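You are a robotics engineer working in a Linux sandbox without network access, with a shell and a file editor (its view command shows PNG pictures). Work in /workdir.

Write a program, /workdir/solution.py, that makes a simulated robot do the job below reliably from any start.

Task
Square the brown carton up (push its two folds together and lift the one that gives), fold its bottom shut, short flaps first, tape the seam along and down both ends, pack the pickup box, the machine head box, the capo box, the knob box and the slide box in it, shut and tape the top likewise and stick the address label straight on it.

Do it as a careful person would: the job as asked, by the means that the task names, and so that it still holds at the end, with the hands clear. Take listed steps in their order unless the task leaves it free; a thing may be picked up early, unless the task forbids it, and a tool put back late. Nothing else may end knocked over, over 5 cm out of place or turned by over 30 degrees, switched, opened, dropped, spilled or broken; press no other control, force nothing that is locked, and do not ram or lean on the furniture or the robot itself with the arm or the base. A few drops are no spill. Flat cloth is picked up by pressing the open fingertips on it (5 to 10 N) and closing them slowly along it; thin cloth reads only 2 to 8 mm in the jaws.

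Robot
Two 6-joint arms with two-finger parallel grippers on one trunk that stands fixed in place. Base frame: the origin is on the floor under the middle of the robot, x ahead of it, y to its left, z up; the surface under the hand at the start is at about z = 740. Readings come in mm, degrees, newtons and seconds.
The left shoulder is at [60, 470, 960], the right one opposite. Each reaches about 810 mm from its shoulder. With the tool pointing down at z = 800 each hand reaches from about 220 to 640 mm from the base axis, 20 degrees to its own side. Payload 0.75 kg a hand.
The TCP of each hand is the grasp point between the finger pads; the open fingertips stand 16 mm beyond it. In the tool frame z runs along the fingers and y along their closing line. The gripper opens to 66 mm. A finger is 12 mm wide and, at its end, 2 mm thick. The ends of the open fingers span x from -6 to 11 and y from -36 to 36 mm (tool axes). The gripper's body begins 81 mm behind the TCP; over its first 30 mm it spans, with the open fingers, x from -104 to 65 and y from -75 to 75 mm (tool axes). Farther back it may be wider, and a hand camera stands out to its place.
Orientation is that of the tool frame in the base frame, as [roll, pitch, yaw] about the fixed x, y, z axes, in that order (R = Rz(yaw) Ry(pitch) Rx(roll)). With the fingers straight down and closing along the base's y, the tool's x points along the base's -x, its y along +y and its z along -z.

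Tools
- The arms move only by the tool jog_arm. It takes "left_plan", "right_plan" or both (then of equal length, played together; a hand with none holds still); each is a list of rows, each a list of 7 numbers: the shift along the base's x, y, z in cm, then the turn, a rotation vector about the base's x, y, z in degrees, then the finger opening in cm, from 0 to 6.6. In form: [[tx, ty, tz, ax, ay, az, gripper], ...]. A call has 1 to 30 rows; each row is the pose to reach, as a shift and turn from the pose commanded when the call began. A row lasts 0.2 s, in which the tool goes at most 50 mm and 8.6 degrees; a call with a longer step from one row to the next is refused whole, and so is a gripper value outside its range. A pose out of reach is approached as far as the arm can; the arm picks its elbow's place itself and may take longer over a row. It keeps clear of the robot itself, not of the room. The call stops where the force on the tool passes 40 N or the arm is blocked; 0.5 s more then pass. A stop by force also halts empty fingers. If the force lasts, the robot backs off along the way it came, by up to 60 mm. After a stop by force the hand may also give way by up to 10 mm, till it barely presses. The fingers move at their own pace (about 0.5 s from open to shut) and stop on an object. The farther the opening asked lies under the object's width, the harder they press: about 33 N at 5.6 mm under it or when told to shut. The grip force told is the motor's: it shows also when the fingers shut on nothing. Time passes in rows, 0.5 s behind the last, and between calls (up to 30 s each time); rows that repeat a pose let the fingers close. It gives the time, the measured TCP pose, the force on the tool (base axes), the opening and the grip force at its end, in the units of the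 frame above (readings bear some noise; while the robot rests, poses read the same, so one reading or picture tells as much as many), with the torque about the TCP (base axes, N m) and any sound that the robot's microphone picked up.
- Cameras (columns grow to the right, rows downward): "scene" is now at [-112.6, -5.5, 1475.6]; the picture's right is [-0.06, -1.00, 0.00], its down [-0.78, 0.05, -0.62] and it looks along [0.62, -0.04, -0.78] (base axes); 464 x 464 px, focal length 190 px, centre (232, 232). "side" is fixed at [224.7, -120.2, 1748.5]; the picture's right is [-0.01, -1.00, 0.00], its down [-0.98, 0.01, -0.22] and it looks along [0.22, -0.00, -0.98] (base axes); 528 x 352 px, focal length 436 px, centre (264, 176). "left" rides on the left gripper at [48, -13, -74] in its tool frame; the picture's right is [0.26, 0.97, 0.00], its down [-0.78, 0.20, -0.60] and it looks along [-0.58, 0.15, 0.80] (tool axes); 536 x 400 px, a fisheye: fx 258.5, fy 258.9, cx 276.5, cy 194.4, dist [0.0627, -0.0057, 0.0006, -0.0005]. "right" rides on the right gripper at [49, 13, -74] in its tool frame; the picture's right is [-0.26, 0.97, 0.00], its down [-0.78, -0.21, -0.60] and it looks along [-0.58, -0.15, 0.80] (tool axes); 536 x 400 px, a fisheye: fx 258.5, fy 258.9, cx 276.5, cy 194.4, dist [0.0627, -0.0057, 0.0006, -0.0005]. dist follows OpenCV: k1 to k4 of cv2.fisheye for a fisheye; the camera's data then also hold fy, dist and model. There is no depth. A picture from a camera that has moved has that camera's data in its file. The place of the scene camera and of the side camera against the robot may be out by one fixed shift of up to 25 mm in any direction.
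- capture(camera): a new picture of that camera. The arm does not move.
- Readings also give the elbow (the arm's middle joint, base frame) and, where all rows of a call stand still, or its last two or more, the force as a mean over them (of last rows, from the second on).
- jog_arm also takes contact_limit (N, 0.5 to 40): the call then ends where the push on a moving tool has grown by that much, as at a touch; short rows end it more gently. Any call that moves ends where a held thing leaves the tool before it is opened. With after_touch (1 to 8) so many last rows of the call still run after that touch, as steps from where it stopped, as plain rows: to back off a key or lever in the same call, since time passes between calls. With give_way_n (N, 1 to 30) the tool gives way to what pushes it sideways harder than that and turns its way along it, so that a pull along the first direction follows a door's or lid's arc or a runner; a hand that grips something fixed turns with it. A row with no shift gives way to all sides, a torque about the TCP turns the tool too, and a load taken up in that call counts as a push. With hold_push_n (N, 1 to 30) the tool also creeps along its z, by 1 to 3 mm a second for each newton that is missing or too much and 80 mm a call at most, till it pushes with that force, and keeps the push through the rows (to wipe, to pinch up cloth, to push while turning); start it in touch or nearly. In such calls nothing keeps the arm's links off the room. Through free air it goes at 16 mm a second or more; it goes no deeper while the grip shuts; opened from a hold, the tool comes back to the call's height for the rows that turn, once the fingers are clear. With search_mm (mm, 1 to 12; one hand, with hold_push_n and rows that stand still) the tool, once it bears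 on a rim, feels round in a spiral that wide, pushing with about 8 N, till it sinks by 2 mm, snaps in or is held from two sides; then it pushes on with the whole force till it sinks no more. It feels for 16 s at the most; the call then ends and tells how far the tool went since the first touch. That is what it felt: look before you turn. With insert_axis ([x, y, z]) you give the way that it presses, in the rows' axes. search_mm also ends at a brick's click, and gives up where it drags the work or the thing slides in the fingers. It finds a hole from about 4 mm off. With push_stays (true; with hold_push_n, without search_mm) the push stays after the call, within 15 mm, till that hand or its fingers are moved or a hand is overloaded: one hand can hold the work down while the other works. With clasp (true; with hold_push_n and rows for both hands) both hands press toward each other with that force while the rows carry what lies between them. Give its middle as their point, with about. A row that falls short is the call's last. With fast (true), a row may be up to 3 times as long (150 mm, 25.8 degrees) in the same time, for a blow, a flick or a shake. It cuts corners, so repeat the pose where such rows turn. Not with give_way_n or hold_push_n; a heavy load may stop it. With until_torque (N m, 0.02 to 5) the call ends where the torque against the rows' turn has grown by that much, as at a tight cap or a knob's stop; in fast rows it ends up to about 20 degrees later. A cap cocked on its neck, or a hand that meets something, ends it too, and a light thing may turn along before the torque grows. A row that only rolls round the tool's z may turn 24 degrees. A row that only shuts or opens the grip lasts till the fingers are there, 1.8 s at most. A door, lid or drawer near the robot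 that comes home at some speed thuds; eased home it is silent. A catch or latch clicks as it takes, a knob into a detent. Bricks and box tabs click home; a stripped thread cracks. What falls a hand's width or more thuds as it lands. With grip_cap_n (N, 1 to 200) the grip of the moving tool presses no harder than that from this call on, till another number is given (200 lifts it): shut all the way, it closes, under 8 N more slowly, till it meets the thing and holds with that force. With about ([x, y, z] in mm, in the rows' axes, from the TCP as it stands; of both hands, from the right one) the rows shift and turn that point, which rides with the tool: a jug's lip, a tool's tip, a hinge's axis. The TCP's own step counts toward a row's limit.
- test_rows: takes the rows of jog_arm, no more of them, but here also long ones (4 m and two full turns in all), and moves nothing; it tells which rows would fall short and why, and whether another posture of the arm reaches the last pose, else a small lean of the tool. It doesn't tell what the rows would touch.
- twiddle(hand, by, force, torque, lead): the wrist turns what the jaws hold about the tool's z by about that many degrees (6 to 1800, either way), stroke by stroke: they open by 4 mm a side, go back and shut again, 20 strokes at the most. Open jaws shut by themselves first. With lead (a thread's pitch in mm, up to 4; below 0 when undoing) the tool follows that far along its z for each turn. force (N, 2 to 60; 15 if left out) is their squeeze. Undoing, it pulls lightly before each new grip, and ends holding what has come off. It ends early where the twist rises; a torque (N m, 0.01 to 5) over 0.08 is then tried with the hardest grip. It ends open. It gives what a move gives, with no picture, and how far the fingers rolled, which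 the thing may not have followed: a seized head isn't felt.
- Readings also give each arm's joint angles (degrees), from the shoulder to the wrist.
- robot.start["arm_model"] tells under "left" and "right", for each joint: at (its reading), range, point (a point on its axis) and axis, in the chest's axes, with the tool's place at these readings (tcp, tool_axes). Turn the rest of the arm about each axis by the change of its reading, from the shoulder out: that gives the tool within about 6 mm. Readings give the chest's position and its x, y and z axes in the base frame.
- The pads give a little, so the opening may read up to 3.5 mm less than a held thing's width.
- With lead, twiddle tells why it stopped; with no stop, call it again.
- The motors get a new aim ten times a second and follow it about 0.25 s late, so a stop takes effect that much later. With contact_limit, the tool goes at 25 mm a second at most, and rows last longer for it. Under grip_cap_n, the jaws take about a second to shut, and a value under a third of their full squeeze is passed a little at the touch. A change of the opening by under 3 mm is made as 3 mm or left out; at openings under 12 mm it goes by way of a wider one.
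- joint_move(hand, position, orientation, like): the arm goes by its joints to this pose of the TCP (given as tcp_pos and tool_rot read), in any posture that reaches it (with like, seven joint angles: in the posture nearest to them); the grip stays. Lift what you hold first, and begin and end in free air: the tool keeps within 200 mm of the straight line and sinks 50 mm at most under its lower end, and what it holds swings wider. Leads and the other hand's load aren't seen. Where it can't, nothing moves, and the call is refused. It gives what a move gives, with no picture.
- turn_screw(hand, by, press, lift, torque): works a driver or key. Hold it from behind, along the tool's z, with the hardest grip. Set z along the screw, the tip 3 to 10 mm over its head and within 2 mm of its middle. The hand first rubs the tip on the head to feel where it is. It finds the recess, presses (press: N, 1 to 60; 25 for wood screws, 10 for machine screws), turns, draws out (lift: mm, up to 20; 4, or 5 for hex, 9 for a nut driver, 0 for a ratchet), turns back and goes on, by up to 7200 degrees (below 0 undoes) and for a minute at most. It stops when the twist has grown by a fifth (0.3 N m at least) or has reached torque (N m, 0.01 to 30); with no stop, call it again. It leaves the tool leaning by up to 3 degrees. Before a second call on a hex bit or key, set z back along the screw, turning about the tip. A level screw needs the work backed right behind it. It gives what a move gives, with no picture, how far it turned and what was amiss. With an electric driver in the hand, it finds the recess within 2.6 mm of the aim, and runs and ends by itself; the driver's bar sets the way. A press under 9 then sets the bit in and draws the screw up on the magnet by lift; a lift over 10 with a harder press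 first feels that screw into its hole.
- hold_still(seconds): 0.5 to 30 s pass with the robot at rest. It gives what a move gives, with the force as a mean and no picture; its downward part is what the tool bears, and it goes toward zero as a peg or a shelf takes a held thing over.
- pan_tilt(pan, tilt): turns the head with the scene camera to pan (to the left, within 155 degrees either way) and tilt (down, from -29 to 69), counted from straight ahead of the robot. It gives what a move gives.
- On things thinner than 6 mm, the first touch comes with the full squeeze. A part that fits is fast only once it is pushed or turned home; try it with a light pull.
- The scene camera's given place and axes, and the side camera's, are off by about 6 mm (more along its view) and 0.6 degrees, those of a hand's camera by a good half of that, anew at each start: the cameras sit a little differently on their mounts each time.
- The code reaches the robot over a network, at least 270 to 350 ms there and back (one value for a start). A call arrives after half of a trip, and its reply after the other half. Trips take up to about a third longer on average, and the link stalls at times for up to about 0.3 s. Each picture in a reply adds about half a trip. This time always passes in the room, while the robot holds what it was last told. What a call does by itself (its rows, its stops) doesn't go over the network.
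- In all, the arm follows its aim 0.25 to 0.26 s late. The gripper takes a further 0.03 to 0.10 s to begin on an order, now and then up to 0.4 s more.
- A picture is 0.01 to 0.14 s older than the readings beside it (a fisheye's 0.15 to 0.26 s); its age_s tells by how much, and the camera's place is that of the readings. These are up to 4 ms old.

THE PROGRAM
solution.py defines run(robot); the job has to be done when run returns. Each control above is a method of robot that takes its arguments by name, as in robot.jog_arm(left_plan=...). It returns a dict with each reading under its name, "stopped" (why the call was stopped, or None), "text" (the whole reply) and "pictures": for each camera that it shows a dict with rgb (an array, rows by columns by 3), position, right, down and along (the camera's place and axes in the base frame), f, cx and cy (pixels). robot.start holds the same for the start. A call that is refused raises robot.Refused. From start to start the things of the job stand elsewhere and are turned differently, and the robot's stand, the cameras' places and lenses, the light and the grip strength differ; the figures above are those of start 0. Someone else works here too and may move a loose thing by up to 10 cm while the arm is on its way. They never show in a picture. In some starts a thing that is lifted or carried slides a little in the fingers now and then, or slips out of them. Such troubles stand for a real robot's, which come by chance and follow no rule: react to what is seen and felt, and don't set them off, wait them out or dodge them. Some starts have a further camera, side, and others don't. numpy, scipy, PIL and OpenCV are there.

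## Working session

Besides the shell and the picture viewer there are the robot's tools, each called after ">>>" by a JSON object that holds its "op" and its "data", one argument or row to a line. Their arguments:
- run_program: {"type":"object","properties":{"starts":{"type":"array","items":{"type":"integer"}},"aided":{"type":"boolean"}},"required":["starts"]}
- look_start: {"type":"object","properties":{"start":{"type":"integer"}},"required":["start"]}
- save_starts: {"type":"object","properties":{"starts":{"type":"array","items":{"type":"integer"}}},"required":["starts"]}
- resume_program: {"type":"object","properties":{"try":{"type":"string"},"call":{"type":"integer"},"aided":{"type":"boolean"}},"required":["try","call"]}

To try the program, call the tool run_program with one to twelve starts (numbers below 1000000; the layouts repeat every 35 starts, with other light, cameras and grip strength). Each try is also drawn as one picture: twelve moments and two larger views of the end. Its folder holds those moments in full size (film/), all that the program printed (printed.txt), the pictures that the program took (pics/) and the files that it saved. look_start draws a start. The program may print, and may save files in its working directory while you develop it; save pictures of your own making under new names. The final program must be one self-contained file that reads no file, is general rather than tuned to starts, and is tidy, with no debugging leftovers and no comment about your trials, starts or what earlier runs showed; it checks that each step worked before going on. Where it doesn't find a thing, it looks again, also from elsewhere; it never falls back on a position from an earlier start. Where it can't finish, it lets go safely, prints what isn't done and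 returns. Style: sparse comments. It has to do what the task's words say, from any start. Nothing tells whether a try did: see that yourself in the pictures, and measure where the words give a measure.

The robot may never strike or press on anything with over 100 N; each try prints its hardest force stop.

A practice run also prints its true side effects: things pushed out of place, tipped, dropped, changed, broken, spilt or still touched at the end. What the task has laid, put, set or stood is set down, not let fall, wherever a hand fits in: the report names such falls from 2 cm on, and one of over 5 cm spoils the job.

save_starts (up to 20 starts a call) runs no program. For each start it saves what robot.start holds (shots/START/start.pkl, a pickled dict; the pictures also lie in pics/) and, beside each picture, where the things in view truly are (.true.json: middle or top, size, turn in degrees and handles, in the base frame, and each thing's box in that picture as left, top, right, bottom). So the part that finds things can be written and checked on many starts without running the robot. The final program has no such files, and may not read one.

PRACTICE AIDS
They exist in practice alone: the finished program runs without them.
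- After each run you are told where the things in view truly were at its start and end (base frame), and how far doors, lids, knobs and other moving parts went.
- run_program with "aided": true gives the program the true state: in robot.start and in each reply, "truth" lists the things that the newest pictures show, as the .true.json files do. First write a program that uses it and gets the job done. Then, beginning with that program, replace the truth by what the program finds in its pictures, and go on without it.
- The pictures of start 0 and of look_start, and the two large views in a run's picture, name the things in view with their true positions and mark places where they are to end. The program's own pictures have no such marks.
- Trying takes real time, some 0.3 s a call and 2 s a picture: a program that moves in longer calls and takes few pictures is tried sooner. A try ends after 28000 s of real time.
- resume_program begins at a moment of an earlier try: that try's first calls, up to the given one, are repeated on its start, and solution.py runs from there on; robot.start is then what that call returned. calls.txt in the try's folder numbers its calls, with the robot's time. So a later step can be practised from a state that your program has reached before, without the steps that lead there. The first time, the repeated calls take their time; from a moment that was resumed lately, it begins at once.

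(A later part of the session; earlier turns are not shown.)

View /workdir/v/all0.png

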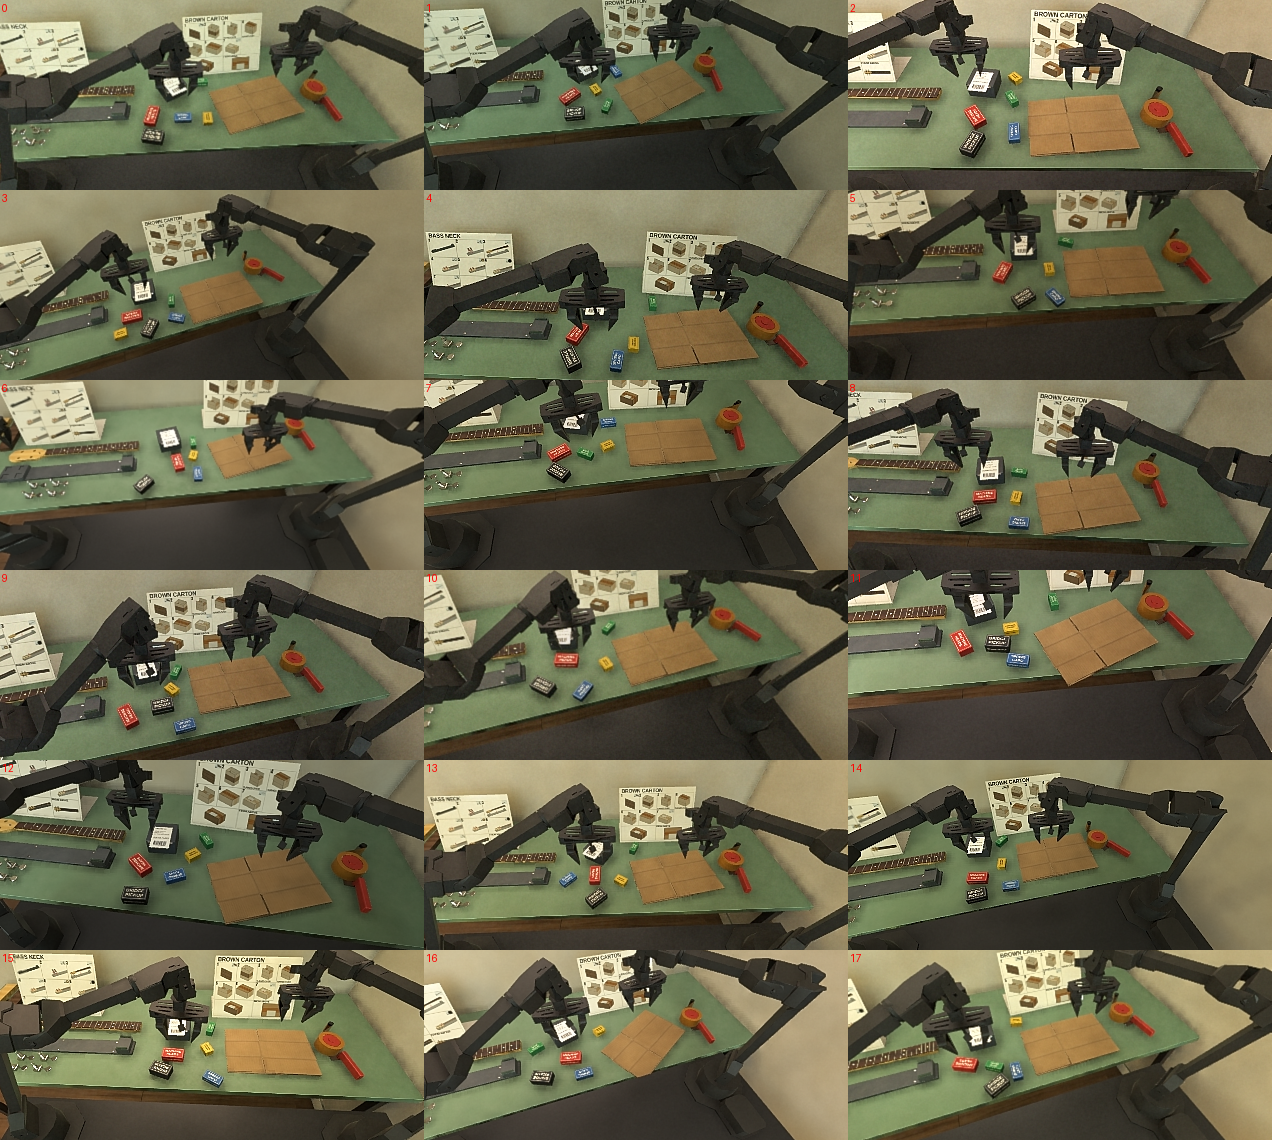

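View /workdir/v/all1.png

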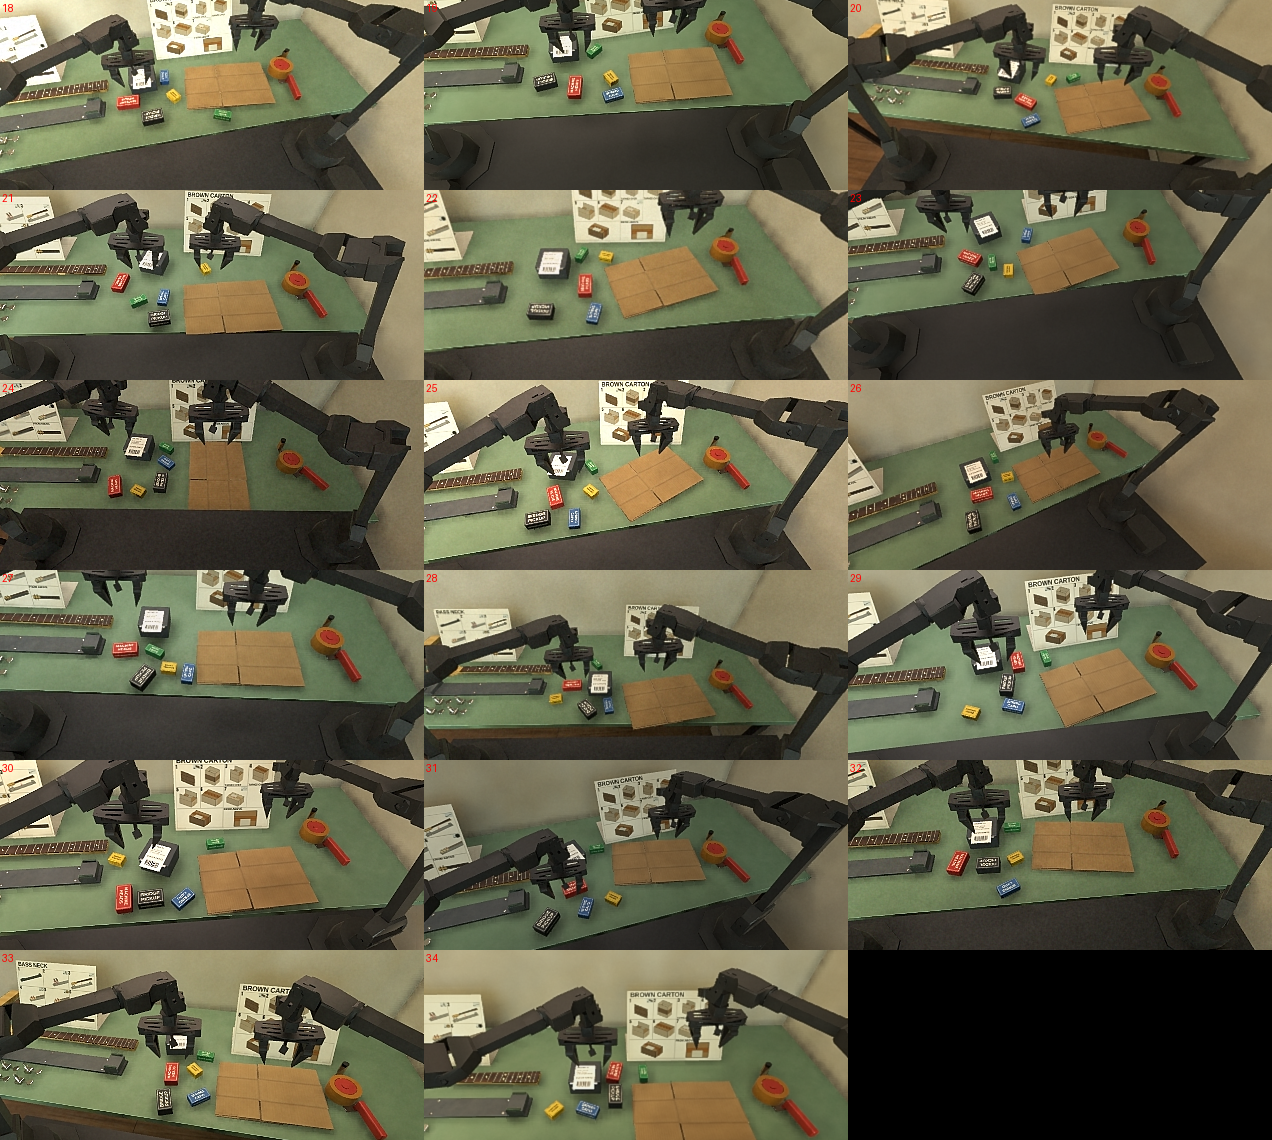

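```bash
cd /workdir; python3 - <<'E'
import pickle, json, numpy as np, os
for i in [4,13,6,22,24]:
    s=pickle.load(open(f'shots/{i}/start.pkl','rb'))
    T={}
    for c in s['pictures']:
        for t in json.load(open(f'shots/{i}/pics/000_{c}.true.json'))['things']: T[t['name']]=t
    for n,t in T.items():
        if i==24 and 'carton' in n or ('carton' not in n and 'box' not in n and 'label' not in n): print(i,t)
E
```

```text
4 {'name': 'red tape gun', 'centre': [499.0, -593.0, 769.0], 'size': [307.0, 125.0, 58.0], 'yaw': 13.0, 'tilt': 0, 'foot_top_z': [740.0, 798.0], 'handles': [[412.0, -632.0, 769.0]], 'box': [245, 34, 323, 73]}
13 {'name': 'red tape gun', 'centre': [506.0, -615.0, 769.0], 'size': [307.0, 125.0, 58.0], 'yaw': -9.0, 'tilt': 0, 'foot_top_z': [740.0, 798.0], 'handles': [[411.0, -618.0, 769.0]], 'box': [385, 79, 443, 172]}
6 {'name': 'machine head', 'centre': [348.0, 693.0, 765.0], 'size': [28.0, 69.0, 51.0], 'yaw': 0.0, 'tilt': 0, 'foot_top_z': [740.0, 791.0]}
22 {'name': 'machine head', 'centre': [298.0, 844.0, 765.0], 'size': [28.0, 69.0, 51.0], 'yaw': 0.0, 'tilt': 0, 'foot_top_z': [740.0, 791.0]}
22 {'name': 'bass neck', 'centre': [568.0, 719.0, 752.0], 'size': [707.0, 78.0, 25.0], 'yaw': -90.0, 'tilt': 0, 'foot_top_z': [740.0, 765.0], 'box': [65, 301, 120, 352]}
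24 {'name': 'brown carton', 'centre': [324.0, -131.0, 742.0], 'size': [240.0, 101.0, 4.0], 'yaw': -1.0, 'tilt': 0, 'foot_top_z': [740.0, 743.0]}
24 {'name': 'brown carton inside', 'top': [323.0, -175.0, 823.0], 'size': [228.0, 148.0], 'yaw': -1.0}
24 {'name': 'brown carton left top flap', 'centre': [284.0, -43.0, 748.0], 'handles': [[285.0, -11.0, 748.0]], 'moves': 'turns', 'axis': [-1.0, 0.01, -0.03], 'pivot': [284.0, -84.0, 748.0], 'now': 0.0, 'shut_open': [90.0, 0.0], 'box': [257, 190, 309, 251]}
24 {'name': 'brown carton left wall', 'centre': [283.0, -130.0, 748.0], 'moves': 'turns', 'axis': [-0.01, -1.0, 0.0], 'pivot': [363.0, -131.0, 749.0], 'now': 2.0, 'shut_open': [90.0, 0.0], 'box': [283, 202, 340, 268]}
24 {'name': 'brown carton front top flap', 'centre': [324.0, -40.0, 742.0], 'handles': [[325.0, -7.0, 742.0]], 'moves': 'turns', 'axis': [1.0, -0.01, 0.0], 'pivot': [324.0, -80.0, 742.0], 'now': 0.0, 'shut_open': [90.0, 0.0], 'box': [256, 188, 308, 251]}
24 {'name': 'brown carton left bottom flap', 'centre': [283.0, -218.0, 748.0], 'handles': [[308.0, -250.0, 749.0]], 'moves': 'turns', 'axis': [1.0, -0.01, 0.03], 'pivot': [283.0, -177.0, 748.0], 'now': 0.0, 'shut_open': [90.0, 0.0], 'box': [315, 217, 361, 282]}
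24 {'name': 'brown carton front bottom flap', 'centre': [323.0, -222.0, 742.0], 'handles': [[283.0, -254.0, 742.0]], 'moves': 'turns', 'axis': [-1.0, 0.01, 0.0], 'pivot': [323.0, -181.0, 742.0], 'now': 0.0, 'shut_open': [90.0, 0.0], 'box': [318, 217, 361, 283]}
24 {'name': 'brown carton back top flap', 'centre': [484.0, -41.0, 751.0], 'handles': [[485.0, -9.0, 751.0]], 'moves': 'turns', 'axis': [-1.0, 0.01, 0.0], 'pivot': [484.0, -82.0, 751.0], 'now': 0.0, 'shut_open': [90.0, 0.0], 'box': [283, 132, 343, 200]}
24 {'name': 'brown carton back wall', 'centre': [483.0, -132.0, 751.0], 'moves': 'turns', 'axis': [-0.01, -1.0, 0.0], 'pivot': [603.0, -134.0, 749.0], 'now': 178.0, 'shut_open': [90.0, 0.0], 'box': [308, 132, 376, 217]}
```

```bash
mkdir -p /workdir/dev; cd /workdir; cat > dev/lib0.py <<'E'
import numpy as np, cv2, time
from scipy.spatial.transform import Rotation as Rot

def V(*a): return np.array(a, float)
def unit(v): v=np.asarray(v,float); return v/np.linalg.norm(v)
def rotv(axis, deg): return Rot.from_rotvec(unit(axis)*np.radians(deg)).as_matrix()
def Rz(d): return rotv([0,0,1],d)
def frame(z, y=None, x=None):
    z=unit(z)
    if y is not None:
        y=np.asarray(y,float); y=unit(y-z*(y@z)); x=np.cross(y,z)
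    else:
        x=np.asarray(x,float); x=unit(x-z*(x@z)); y=np.cross(z,x)
    return np.stack([x,y,z],1)
def rpy(R): return Rot.from_matrix(R).as_euler('xyz',degrees=True)
def from_rpy(a): return Rot.from_euler('xyz',a,degrees=True).as_matrix()
def rvec(R): return np.degrees(Rot.from_matrix(R).as_rotvec())
def from_rvec(v): return Rot.from_rotvec(np.radians(v)).as_matrix()

class Bot:
    def __init__(s, robot):
        s.r=robot; s.last=robot.start
        s.cmd={h:s.pose(h) for h in ('left','right')}
        s.grip={h:66. for h in ('left','right')}
    def pose(s,h): return V(*s.last[h+'_tcp_pos']), from_rpy(s.last[h+'_tool_rot'])
    def move(s, left=None, right=None, step=30, astep=6, **kw):
        goals={h:g for h,g in (('left',left),('right',right)) if g is not None}
        n=1
        for h,g in goals.items():
            p0,R0=s.cmd[h]
            n=max(n,int(np.ceil(np.linalg.norm(g[0]-p0)/step)),int(np.ceil(np.linalg.norm(rvec(g[1]@R0.T))/astep)))
        st=dict(s.cmd); k=0
        while k<n:
            m=min(30,n-k); plans={}
            for h,g in goals.items():
                p0,R0=st[h]; pc,Rc=s.cmd[h]; w=rvec(g[1]@R0.T)
                if len(g)>2: s.grip[h]=g[2]
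                rows=[]
                for i in range(k+1,k+m+1):
                    p=p0+(g[0]-p0)*i/n; R=from_rvec(w*i/n)@R0
                    rows.append([*((p-pc)/10),*rvec(R@Rc.T),s.grip[h]/10])
                s.cmd[h]=(p,R); plans[h+'_plan']=[[float(x) for x in r] for r in rows]
            s.last=s.r.jog_arm(**plans,**kw); k+=m
            if s.last['stopped']:
                print('STOP',s.last['stopped'])
                for h in goals: s.cmd[h]=s.pose(h)
                break
        return s.last
E
cat > dev/e1.py <<'E'
def run(robot):
    b=Bot(robot)
    print([a for a in dir(robot) if not a.startswith('_')])
    t=time.time()
    r=b.move(right=(V(520,-230,960),frame([0.5,0.2,-0.4],y=[0,1,0])),left=(V(400,90,900),frame([0.2,0,-1],y=[0,1,0])))
    print(time.time()-t); print(r['text']); print(r.keys(), r['pictures'].keys()); print(b.cmd)
    t=time.time()
    r=robot.capture(camera='right'); print(time.time()-t); print(r['text']); print(r.keys())
    r=robot.capture(camera='left')
    r=b.move(right=(V(540,-200,900),frame([1,0.1,-0.1],y=[0,1,0])@rotv([0,0,1],180)),left=(V(430,130,800),frame([0.5,-0.3,-0.4],y=[0,1,0])))
    print(r['text'])
    robot.capture(camera='right');robot.capture(camera='left')
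    r=robot.test_rows(right_plan=[[50,0,0,0,0,0,6.6]]); print(r)
E
cat dev/lib0.py dev/e1.py > solution.py
sed -i 's/r=b.move(right=(V(540,-200,900).*$/r=b.move(right=(V(470,-600,900),frame([0,0,-1],y=[0,1,0])),left=(V(440,150,830),frame([0.4,-0.3,-0.6],y=[0,1,0])))/' solution.py; tail -8 solution.py
```

```text
    print(time.time()-t); print(r['text']); print(r.keys(), r['pictures'].keys()); print(b.cmd)
    t=time.time()
    r=robot.capture(camera='right'); print(time.time()-t); print(r['text']); print(r.keys())
    r=robot.capture(camera='left')
    r=b.move(right=(V(470,-600,900),frame([0,0,-1],y=[0,1,0])),left=(V(440,150,830),frame([0.4,-0.3,-0.6],y=[0,1,0])))
    print(r['text'])
    robot.capture(camera='right');robot.capture(camera='left')
    r=robot.test_rows(right_plan=[[50,0,0,0,0,0,6.6]]); print(r)
```

>>> {"op": "run_program", "data": {
  "starts": [0],
  "aided": true
}}

```text
start 0: the program ran to its end; ended at 9 s after 7 calls; force stops 0; side effects: none; picture: runs/003_start0/film.png
truly, at the start (base frame, mm): brown carton middle [449.0, -266.0, 742.0], turned -75.0 degrees; pickup box middle [291.0, 147.0, 759.0], turned 78.0 degrees; brown carton inside top [406.0, -277.0, 823.0], turned -75.0 degrees; machine head box middle [401.0, 160.0, 756.0], turned -11.0 degrees; capo box middle [385.0, 18.0, 753.0], turned -90.0 degrees; knob box middle [373.0, -95.0, 754.0], turned 180.0 degrees; slide box middle [606.0, -84.0, 756.0], turned -89.0 degrees; address label middle [538.0, 56.0, 815.0], turned -60.0 degrees; brown carton front bottom flap middle [361.0, -289.0, 742.0], turned to 0.0 degrees (shut 90.0, open 0.0); brown carton back bottom flap middle [401.0, -443.0, 751.0], turned to 0.0 degrees (shut 90.0, open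 0.0); brown carton left bottom flap middle [354.0, -249.0, 748.0], turned to 0.0 degrees (shut 90.0, open 0.0); brown carton back wall middle [489.0, -420.0, 751.0], turned to 178.0 degrees (shut 90.0, open 0.0); brown carton left wall middle [439.0, -227.0, 748.0], turned to 2.0 degrees (shut 90.0, open 0.0); brown carton front top flap middle [537.0, -243.0, 742.0], turned to 0.0 degrees (shut 90.0, open 0.0); brown carton left top flap middle [523.0, -205.0, 748.0], turned to 0.0 degrees (shut 90.0, open 0.0); brown carton back top flap middle [578.0, -397.0, 751.0], turned to 0.0 degrees (shut 90.0, open 0.0)
truly, at the end (base frame, mm): brown carton middle [449.0, -266.0, 742.0], turned -75.0 degrees; pickup box middle [291.0, 147.0, 759.0], turned 78.0 degrees; brown carton inside top [406.0, -277.0, 823.0], turned -75.0 degrees; machine head box middle [401.0, 160.0, 756.0], turned -11.0 degrees; capo box middle [385.0, 18.0, 753.0], turned -90.0 degrees; knob box middle [373.0, -95.0, 754.0], turned 180.0 degrees; slide box middle [606.0, -84.0, 756.0], turned -89.0 degrees; address label middle [538.0, 56.0, 815.0], turned -60.0 degrees; red tape gun middle [476.0, -661.0, 769.0], turned 3.0 degrees; label feeder middle [560.0, 69.0, 777.0], turned -60.0 degrees; brown carton right bottom flap middle [415.0, -481.0, 745.0], turned to -0.0 degrees (shut 90.0, open 0.0); brown carton back bottom flap middle [401.0, -443.0, 751.0], turned to 0.0 degrees (shut 90.0, open 0.0); brown carton back wall middle [489.0, -420.0, 751.0], turned to 178.0 degrees (shut 90.0, open 0.0); brown carton back top flap middle [578.0, -397.0, 751.0], turned to 0.0 degrees (shut 90.0, open 0.0); brown carton front bottom flap middle [361.0, -289.0, 742.0], turned to 0.0 degrees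 (shut 90.0, open 0.0); brown carton left top flap middle [523.0, -205.0, 748.0], turned to 0.0 degrees (shut 90.0, open 0.0)
truly, parts that move: brown carton front bottom flap turns from 90 (shut) to 0 (open) degrees: 0 at the start, 0 to 0 on the way, 0 at the end; brown carton back bottom flap turns from 90 (shut) to 0 (open) degrees: 0 at the start, 0 to 0 on the way, 0 at the end; brown carton left bottom flap turns from 90 (shut) to 0 (open) degrees: 0 at the start, 0 to 0 on the way, 0 at the end; brown carton back wall turns from 90 (shut) to 0 (open) degrees: 178 at the start, 178 to 178 on the way, 178 at the end; brown carton left wall turns from 90 (shut) to 0 (open) degrees: 2 at the start, 2 to 2 on the way, 2 at the end; brown carton front top flap turns from 90 (shut) to 0 (open) degrees: 0 at the start, 0 to 0 on the way, 0 at the end; brown carton left top flap turns from 90 (shut) to 0 (open) degrees: 0 at the start, 0 to 0 on the way, 0 at the end; brown carton back top flap turns from 90 (shut) to 0 (open) degrees: 0 at the start, 0 to 0 on the way, 0 at the end
 778.0]}, {'name': 'brown carton inside', 'top': [406.0, -277.0, 823.0], 'size': [228.0, 148.0], 'yaw': -75.0}, {'name': 'machine head box', 'centre': [401.0, 160.0, 756.0], 'size': [96.0, 52.0, 32.0], 'yaw': -11.0, 'tilt': 0, 'foot_top_z': [740.0, 772.0]}, {'name': 'capo box', 'centre': [385.0, 18.0, 753.0], 'size': [78.0, 42.0, 26.0], 'yaw': -90.0, 'tilt': 0, 'foot_top_z': [740.0, 766.0]}, {'name': 'knob box', 'centre': [373.0, -95.0, 754.0], 'size': [56.0, 40.0, 28.0], 'yaw': 180.0, 'tilt': 0, 'foot_top_z': [740.0, 768.0]}, {'name': 'slide box', 'centre': [606.0, -84.0, 756.0], 'size': [72.0, 32.0, 32.0], 'yaw': -89.0, 'tilt': 0, 'foot_top_z': [740.0, 772.0]}, {'name': 'address label',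 'centre': [538.0, 56.0, 815.0], 'size': [76.0, 114.0, 0.0], 'yaw': -60.0, 'tilt': 0, 'foot_top_z': [814.0, 816.0]}, {'name': 'red tape gun', 'centre': [476.0, -661.0, 769.0], 'size': [307.0, 125.0, 58.0], 'yaw': 3.0, 'tilt': 0, 'foot_top_z': [740.0, 798.0], 'handles': [[384.0, -684.0, 769.0]]}, {'name': 'label feeder', 'centre': [560.0, 69.0, 777.0], 'size': [120.0, 118.0, 75.0], 'yaw': -60.0, 'tilt': 0, 'foot_top_z': [740.0, 815.0]}, {'name': 'brown carton right bottom flap', 'centre': [415.0, -481.0, 745.0], 'handles': [[377.0, -465.0, 744.0]], 'moves': 'turns', 'axis': [-0.25, 0.97, -0.03], 'pivot': [454.0, -471.0, 745.0], 'now': -0.0, 'shut_open': [90.0, 0.0]}, {'name': 'brown carton back bottom flap', 'centre': [401.0, -443.0, 751.0], 'handles': [[380.0, -489.0, 751.0]], 'moves': 'turns', 'axis': [0.25, -0.97, 0.0], 'pivot': [440.0, -433.0, 751.0], 'now': 0.0, 'shut_open': [90.0, 0.0]}, {'name': 'brown carton back wall', 'centre': [489.0, -420.0, 751.0], 'moves': 'turns', 'axis': [-0.97, -0.25, 0.0], 'pivot': [520.0, -536.0, 749.0], 'now': 178.0, 'shut_open': [90.0, 0.0]}, {'name': 'brown carton back top flap', 'centre': [578.0, -397.0, 751.0], 'handles': [[609.0, -389.0, 751.0]], 'moves': 'turns', 'axis': [-0.25, 0.97, 0.0], 'pivot': [538.0, -407.0, 751.0], 'now': 0.0, 'shut_open': [90.0, 0.0]}, {'name': 'brown carton front bottom flap', 'centre': [361.0, -289.0, 742.0], 'handles': [[319.0, -259.0, 742.0]], 'moves': 'turns', 'axis': [-0.25, 0.97, 0.0], 'pivot': [400.0, -278.0, 742.0], 'now': 0.0, 'shut_open': [90.0, 0.0]}, {'name': 'brown carton left top flap', 'centre': [523.0, -205.0, 748.0], 'handles': [[555.0, -197.0, 748.0]], 'moves': 'turns', 'axis': [-0.25, 0.97, -0.03], 'pivot': [484.0, -215.0, 748.0], 'now': 0.0, 'shut_open': [90.0, 0.0]}], 'pictures': {}}
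```

```bash
cd /workdir; ls -R runs/003_start0 | head -50; cut -c1-400 runs/003_start0/printed.txt | head -90; cat runs/003_start0/calls.txt | cut -c1-200
```

```text
runs/003_start0:
calls.txt
film
film.png
pics
printed.txt
solution.py

runs/003_start0/film:
00_0s.png
01_0s.png
02_0s.png
03_8s.png
04_8s.png
05_8s.png
06_8s.png
07_8s.png
08_8s.png
09_9s.png
10_9s.png
11_9s.png

runs/003_start0/pics:
000_left.json
000_left.png
000_right.json
000_right.png
000_scene.json
000_scene.png
000_side.json
000_side.png
002_right.json
002_right.png
003_left.json
003_left.png
006_right.json
006_right.png
007_left.json
007_left.png
['Refused', 'start']
0.5958590507507324
clock: 2.9
left_tcp_pos: [397.4, 90.3, 907.7]
left_tool_rot: [-179.1, 11.2, -180.0]
left_contact_force: [0.6, -1.6, 2.5]
left_moment: [0.08, 0.1, 0.02]
left_gripper_width: 66.1
left_grip_force: 0.1
left_joint angles: [51.6, 28.4, 0.0, 79.5, -9.0, 64.7, 54.7]
left_elbow: [181.0, 317.1, 1196.1]
right_tcp_pos: [519.8, -232.0, 963.6]
right_tool_rot: [161.9, 51.4, 178.6]
right_contact_force: [0.2, 0.1, 1.1]
right_moment: [-0.11, -0.02, -0.1]
right_gripper_width: 66.1
right_grip_force: 0.1
right_joint angles: [30.1, 9.3, 0.0, 113.9, -63.9, 7.9, 82.9]
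right_elbow: [153.1, -415.9, 1245.9]
left joints allow a turn about the tool's z of: [230.0, -120.0]
right joints allow a turn about the tool's z of: [90.0, -270.0]
chest position: [0.2, -0.1, 959.9]
chest axes: [[1.0, 0.0, 0.0], [0.0, 1.0, 0.0], [0.0, 0.0, 1.0]]
head pan, tilt: [-3.4, 51.7]
dict_keys(['stopped', 'text', 'clock', 'left_tcp_pos', 'left_tool_rot', 'left_contact_force', 'left_moment', 'left_gripper_width', 'left_grip_force', 'left_joint angles', 'left_elbow', 'right_tcp_pos', 'right_tool_rot', 'right_contact_force', 'right_moment', 'right_gripper_width', 'right_grip_force', 'right_joint angles', 'right_elbow', "left joints allow a turn about the tool's z of", "right join
{'left': (array([400.,  90., 900.]), array([[-9.80580676e-01, -1.09649158e-19,  1.96116135e-01],
       [-7.16671839e-21,  1.00000000e+00,  4.14650913e-19],
       [-1.96116135e-01, -1.81456046e-18, -9.80580676e-01]])), 'right': (array([ 520., -230.,  960.]), array([[-6.24695048e-01, -2.32810099e-01,  7.45355992e-01],
       [-1.71560241e-17,  9.54521404e-01,  2.98142397e-01],
       [-7.80868809e-01,  1.86248079e-01, -5.96284794e-01]]))}
0.7240462303161621
taken
dict_keys(['stopped', 'text', 'taken', 'truth', 'pictures'])
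clock: 7.6
left_tcp_pos: [435.2, 150.4, 830.1]
left_tool_rot: [-158.0, 32.2, 179.6]
left_contact_force: [1.5, -2.2, -1.2]
left_moment: [0.12, 0.02, 0.06]
left_gripper_width: 66.1
left_grip_force: 0.0
left_joint angles: [41.4, 23.0, 0.0, 115.9, -39.5, 3.8, 73.2]
left_elbow: [189.0, 356.1, 1213.1]
left hand out of reach, approached as far as the arm can: row 13 (row 13: the arm can't take that pose from this posture; short by 3.0 mm and 1.0 degrees)
right_tcp_pos: [465.6, -597.3, 900.1]
right_tool_rot: [179.4, 0.4, 179.9]
right_contact_force: [-4.5, 1.5, -0.9]
right_moment: [-0.02, -0.12, -0.02]
right_gripper_width: 66.1
right_grip_force: 0.1
right_joint angles: [-17.7, 18.5, 0.0, 96.2, 0.7, 65.1, -18.0]
right_elbow: [204.9, -516.0, 1225.1]
left joints allow a turn about the tool's z of: [260.0, -110.0]
right joints allow a turn about the tool's z of: [190.0, -150.0]
chest position: [0.2, -0.1, 959.9]
chest axes: [[1.0, 0.0, 0.0], [0.0, 1.0, 0.0], [0.0, 0.0, 1.0]]
head pan, tilt: [-3.4, 51.7]
{'stopped': None, 'text': 'right hand would fall short: row 1 (row 1: the arm is stretched; short by 333.0 mm and 0.0 degrees; no clear posture reaches the last pose from here)', 'right hand would fall short': 'row 1 (row 1: the arm is stretched; short by 333.0 mm and 0.0 degrees; no clear posture reaches the last pose from here)', 'truth': [{'name': 'brown carton', 'centre': [449.0, -266.0, 742.0
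1 2.9 s jog_arm
2 3.2 s capture
3 3.7 s capture
4 7.6 s jog_arm
5 8.0 s capture
6 8.5 s capture
7 9.0 s test_rows
```

```bash
cd /workdir; cat > dev/mont.py <<'E'
import sys
from PIL import Image, ImageDraw
# mont.py out scale cols files...
out,sc,cols=sys.argv[1],float(sys.argv[2]),int(sys.argv[3]); ims=[]
for f in sys.argv[4:]:
    crop=None; rot=0
    if '@' in f:
        f,c=f.split('@'); c=[int(x) for x in c.split(',')]
        if len(c) in (1,5): rot=c[-1]
        if len(c)>=4: crop=c[:4]
    im=Image.open(f).convert('RGB')
    if crop: im=im.crop(crop)
    if rot: im=im.rotate(rot,expand=True)
    im=im.resize((int(im.width*sc),int(im.height*sc)),Image.LANCZOS); ImageDraw.Draw(im).text((2,2),f.split('/')[-1],fill='red'); ims.append(im)
w=max(i.width for i in ims); h=max(i.height for i in ims)
W=Image.new('RGB',(w*min(cols,len(ims)),h*((len(ims)+cols-1)//cols)))
for j,im in enumerate(ims): W.paste(im,((j%cols)*w,(j//cols)*h))
W.save(out)
E
P=runs/003_start0/pics; python3 dev/mont.py v/a.png 1.5 2 $P/002_right.png@180 $P/003_left.png@180 $P/006_right.png@180 $P/007_left.png@180
```

```text
(no output)
```

View /workdir/v/a.png

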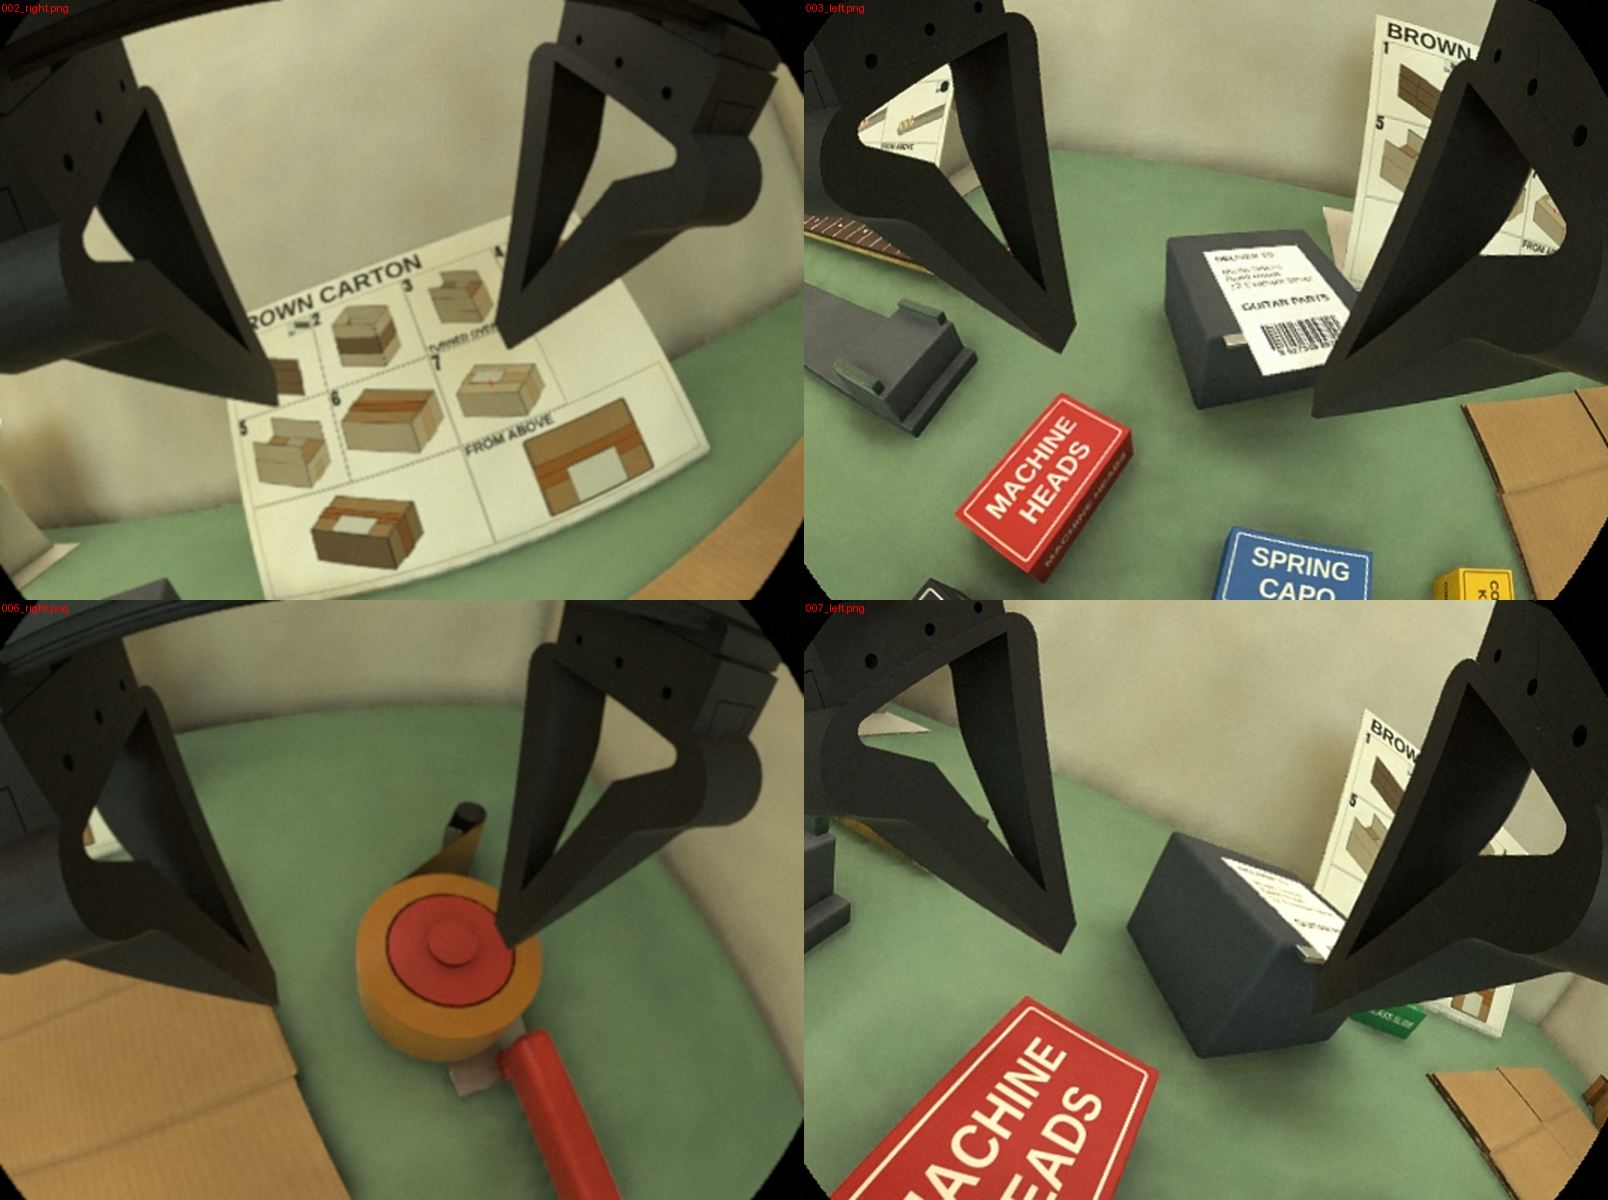

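```bash
cd /workdir; cat > dev/kin.py <<'E'
SHOULDER={'left':V(60,470,960),'right':V(60,-470,960)}
SIGN={'left':-1.,'right':1.}
UPPER=np.hypot(59.55,300); BEND=np.degrees(np.arctan2(59.55,300)); FORE=300.; HAND=199.8
QLO=V(-175,-104,2,-175,-105,-175); QHI=V(175,70,178,175,126,175)
def Ry(d): return rotv([0,1,0],d)
def Rx(d): return rotv([1,0,0],d)
TOOL0=np.array([[0,0,1.],[0,1,0],[-1,0,0]])
def fk(h,q):
    s=SIGN[h]; A=Rz(s*q[0]); e=SHOULDER[h]+A@Ry(q[1]+BEND)@V(0,0,UPPER)
    B=A@Ry(q[1]+q[2]-90); w=e+B@V(FORE,0,0)
    C=B@Rx(s*q[3])@Ry(q[4])@Rx(s*q[5])
    return w+C@V(HAND,0,0), C@TOOL0, e, w
def ik(h,p,R):
    s=SIGN[h]; d=p-R[:,2]*HAND-SHOULDER[h]; r=np.hypot(d[0],d[1]); D=np.linalg.norm(d)
    if D>UPPER+FORE-0.5 or D<60: return []
    q0=np.degrees(np.arctan2(d[1],d[0]))
    a=np.degrees(np.arctan2(r,d[2])-np.arccos((UPPER**2+D*D-FORE**2)/(2*UPPER*D)))
    q1=a-BEND
    f=np.degrees(np.arctan2(UPPER*np.cos(np.radians(a))-d[2], r-UPPER*np.sin(np.radians(a))))
    q2=f+90-q1
    M=(Rz(q0)@Ry(f)).T@R@TOOL0.T
    out=[]
    for k in (1,-1):
        q4=k*np.degrees(np.arccos(np.clip(M[0,0],-1,1)))
        q3=np.degrees(np.arctan2(k*M[1,0],-k*M[2,0])); q5=np.degrees(np.arctan2(k*M[0,1],k*M[0,2]))
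        q=V(s*q0,q1,q2,s*q3,q4,s*q5)
        if np.all(q>=QLO) and np.all(q<=QHI): out.append(q)
    return out
CAM={'left':(V(48,-13,-74),frame([-0.58,0.15,0.80],x=[0.26,0.97,0])),'right':(V(49,13,-74),frame([-0.58,-0.15,0.80],x=[-0.26,0.97,0]))}
def look(h,target,along,dist,up):
    c,C=CAM[h]; W=frame(along,y=up); R=W@C.T
    return target-unit(along)*dist-R@c, R
E
cat dev/lib0.py dev/kin.py > dev/base.py; python3 - <<'E'
import sys; sys.path.insert(0,'dev')
from base import *
np.set_printoptions(precision=1,suppress=True)
for h,q in (('left',[41.4, 23.0,115.9, -39.5, 3.8, 73.2]),('right',[30.1, 9.3, 113.9, -63.9, 7.9, 82.9]),('left',[62.4, 29.5, 51.4, 0.0, 99.8, 62.3])):
    p,R,e,w=fk(h,q); print(p,rpy(R),e,ik(h,p,R))
for t,al,d,up in [((560,-661,769),(0,0,-1),170,(1,0,0)),((600,-661,769),(0.5,-0.6,-0.6),160,(0,0,1)),((600,-661,769),(0.4,0.6,-0.6),160,(0,0,1)),((420,-661,769),(0,0,-1),170,(1,0,0)),((700,-190,880),(1,0,-0.4),190,(0,0,1))]:
    p,R=look('right',V(*t),al,d,up); print(p,R[:,2],ik('right',p,R))
E
```

```text
[435.1 150.6 829.9] [-158.1   32.2  179.6] [ 189.   356.2 1212.9] [array([ 41.4,  23. , 115.9, -39.5,   3.8,  73.2]), array([  41.4,   23. ,  115.9,  140.5,   -3.8, -106.8])]
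[ 519.9 -231.9  963.7] [161.9  51.4 178.5] [ 152.8 -416.2 1246.4] [array([ 30.1,   9.3, 113.9, -63.9,   7.9,  82.9]), array([ 30.1,   9.3, 113.9, 116.1,  -7.9, -97.1])]
[ 288.6   32.8 1039.4] [179.4  -0.3 179.9] [ 152.5  293.2 1191.8] [array([62.4, 29.5, 51.4, -0. , 99.8, 62.3])]
[ 556.2 -661.3  849.4] [-0.6 -0.  -0.8] []
[ 562.5 -616.6  808.9] [ 0.2 -0.2 -1. ] [array([-12.6,  37. ,  85.8, -13.6,  45.7,  31.3]), array([ -12.6,   37. ,   85.8,  166.4,  -45.7, -148.7])]
[ 568.9 -708.2  811.1] [ 0.1  0.2 -1. ] [array([ -29.8,   51.4,   57.1,   14.2,   70.9, -105.5]), array([ -29.8,   51.4,   57.1, -165.8,  -70.9,   74.5])]
[ 416.2 -661.3  849.4] [-0.6 -0.  -0.8] [array([-21.8,  41.8,  74.8, -13.2,  97.9, -34.5]), array([-21.8,  41.8,  74.8, 166.8, -97.9, 145.5])]
[ 605.4 -190.3  913.8] [ 0.5 -0.  -0.9] [array([ 32.4,  38.2,  66.2, -21.5,  50.5,  27.7]), array([  32.4,   38.2,   66.2,  158.5,  -50.5, -152.3])]
```

```bash
cd /workdir; cat > dev/e2.py <<'E'
def run(robot):
    b=Bot(robot)
    def see(t,al,d,up):
        p,R=look('right',V(*t),al,d,up)
        b.move(right=(p+V(0,0,0),R)); print(p,b.pose('right')[0]); robot.capture(camera='right')
    b.move(right=(V(450,-500,1000),frame([0,0,-1],y=[0,1,0])))
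    see((545,-661,769),(0.2,0,-1),170,(1,0,0))
    see((600,-661,769),(0.4,-0.5,-0.7),170,(0,0,1))
    see((600,-671,769),(0.45,0,-0.9),150,(1,0,0))
    see((600,-661,769),(0.4,0.5,-0.7),170,(0,0,1))
    see((480,-661,769),(0.3,0.5,-0.7),190,(0,0,1))
    see((410,-661,769),(0.2,0,-1),180,(1,0,0))
    see((470,-661,769),(0.1,-0.7,-0.7),190,(0,0,1))
    b.move(right=(V(450,-400,1000),frame([0,0,-1],y=[0,1,0])))
    see((740,-190,900),(1,0.1,-0.4),190,(0,0,1))
    see((720,-220,830),(1,0.1,-0.5),170,(0,0,1))
E
cat dev/base.py dev/e2.py > solution.py
```

```text
(no output)
```

>>> {"op": "run_program", "data": {
  "starts": [0]
}}

```text
start 0: the program ran to its end; ended at 34 s after 20 calls; force stops 0; side effects: none; picture: runs/004_start0/film.png
truly, at the start (base frame, mm): brown carton middle [449.0, -266.0, 742.0], turned -75.0 degrees; pickup box middle [291.0, 147.0, 759.0], turned 78.0 degrees; brown carton inside top [406.0, -277.0, 823.0], turned -75.0 degrees; machine head box middle [401.0, 160.0, 756.0], turned -11.0 degrees; capo box middle [385.0, 18.0, 753.0], turned -90.0 degrees; knob box middle [373.0, -95.0, 754.0], turned 180.0 degrees; slide box middle [606.0, -84.0, 756.0], turned -89.0 degrees; address label middle [538.0, 56.0, 815.0], turned -60.0 degrees; brown carton front bottom flap middle [361.0, -289.0, 742.0], turned to 0.0 degrees (shut 90.0, open 0.0); brown carton back bottom flap middle [401.0, -443.0, 751.0], turned to 0.0 degrees (shut 90.0, open 0.0); brown carton left bottom flap middle [354.0, -249.0, 748.0], turned to 0.0 degrees (shut 90.0, open 0.0); brown carton back wall middle [489.0, -420.0, 751.0], turned to 178.0 degrees (shut 90.0, open 0.0); brown carton left wall middle [439.0, -227.0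, 748.0], turned to 2.0 degrees (shut 90.0, open 0.0); brown carton front top flap middle [537.0, -243.0, 742.0], turned to 0.0 degrees (shut 90.0, open 0.0); brown carton left top flap middle [523.0, -205.0, 748.0], turned to 0.0 degrees (shut 90.0, open 0.0); brown carton back top flap middle [578.0, -397.0, 751.0], turned to 0.0 degrees (shut 90.0, open 0.0)
truly, at the end (base frame, mm): brown carton middle [449.0, -266.0, 742.0], turned -75.0 degrees; pickup box middle [291.0, 147.0, 759.0], turned 78.0 degrees; brown carton inside top [406.0, -277.0, 823.0], turned -75.0 degrees; machine head box middle [401.0, 160.0, 756.0], turned -11.0 degrees; capo box middle [385.0, 18.0, 753.0], turned -90.0 degrees; knob box middle [373.0, -95.0, 754.0], turned 180.0 degrees; slide box middle [606.0, -84.0, 756.0], turned -89.0 degrees; address label middle [538.0, 56.0, 815.0], turned -60.0 degrees; carton leaflet middle [784.0, -212.0, 873.0], turned -86.0 degrees; brown carton front top flap middle [537.0, -243.0, 742.0], turned to 0.0 degrees (shut 90.0, open 0.0); brown carton left top flap middle [523.0, -205.0, 748.0], turned to 0.0 degrees (shut 90.0, open 0.0); brown carton back top flap middle [578.0, -397.0, 751.0], turned to 0.0 degrees (shut 90.0, open 0.0); brown carton left wall middle [439.0, -227.0, 748.0], turned to 2.0 degrees (shut 90.0, open 0.0); brown carton back wall middle [489.0, -420.0, 751.0], turned to 178.0 degrees (shut 90.0, open 0.0); brown carton left bottom flap middle [354.0, -249.0, 748.0], turned to 0.0 degrees (shut 90.0, open 0.0); label feeder middle [560.0, 69.0, 777.0], turned -60.0 degrees
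truly, parts that move: brown carton front bottom flap turns from 90 (shut) to 0 (open) degrees: 0 at the start, 0 to 0 on the way, 0 at the end; brown carton back bottom flap turns from 90 (shut) to 0 (open) degrees: 0 at the start, 0 to 0 on the way, 0 at the end; brown carton left bottom flap turns from 90 (shut) to 0 (open) degrees: 0 at the start, 0 to 0 on the way, 0 at the end; brown carton back wall turns from 90 (shut) to 0 (open) degrees: 178 at the start, 178 to 178 on the way, 178 at the end; brown carton left wall turns from 90 (shut) to 0 (open) degrees: 2 at the start, 2 to 2 on the way, 2 at the end; brown carton front top flap turns from 90 (shut) to 0 (open) degrees: 0 at the start, 0 to 0 on the way, 0 at the end; brown carton left top flap turns from 90 (shut) to 0 (open) degrees: 0 at the start, 0 to 0 on the way, 0 at the end; brown carton back top flap turns from 90 (shut) to 0 (open) degrees: 0 at the start, 0 to 0 on the way, 0 at the end
[ 525.53286307 -661.34379056  847.07911991] [ 522.8 -657.3  845.7]
[ 564.09931517 -616.67447738  825.76112624] [ 556.5 -616.4  806.3]
[ 569.61910701 -671.34379056  821.3172237 ] [ 566.4 -667.8  819.1]
[ 564.63622582 -705.75505114  825.76112624] [ 560.4 -699.9  809.4]
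[ 445.74725199 -718.7561221   843.71040105] [ 443.3 -714.8  829.2]
[ 388.57170171 -661.34379056  856.88492667] [ 384.7 -659.4  853.4]
[ 459.19528505 -587.79796176  836.93661858] [ 453.4 -587.3  825.9]
[ 645.84259446 -199.76124579  933.61198409] [ 643.  -202.2  928.6]
[ 646.75154449 -227.67035079  862.42323339] [ 646.1 -226.3  864.8]
```

```bash
cd /workdir; P=runs/004_start0/pics; python3 dev/mont.py v/a.png 1.1 3 $(ls $P/0*_right.png | tail -9 | sed 's/$/@180/')
```

```text
(no output)
```

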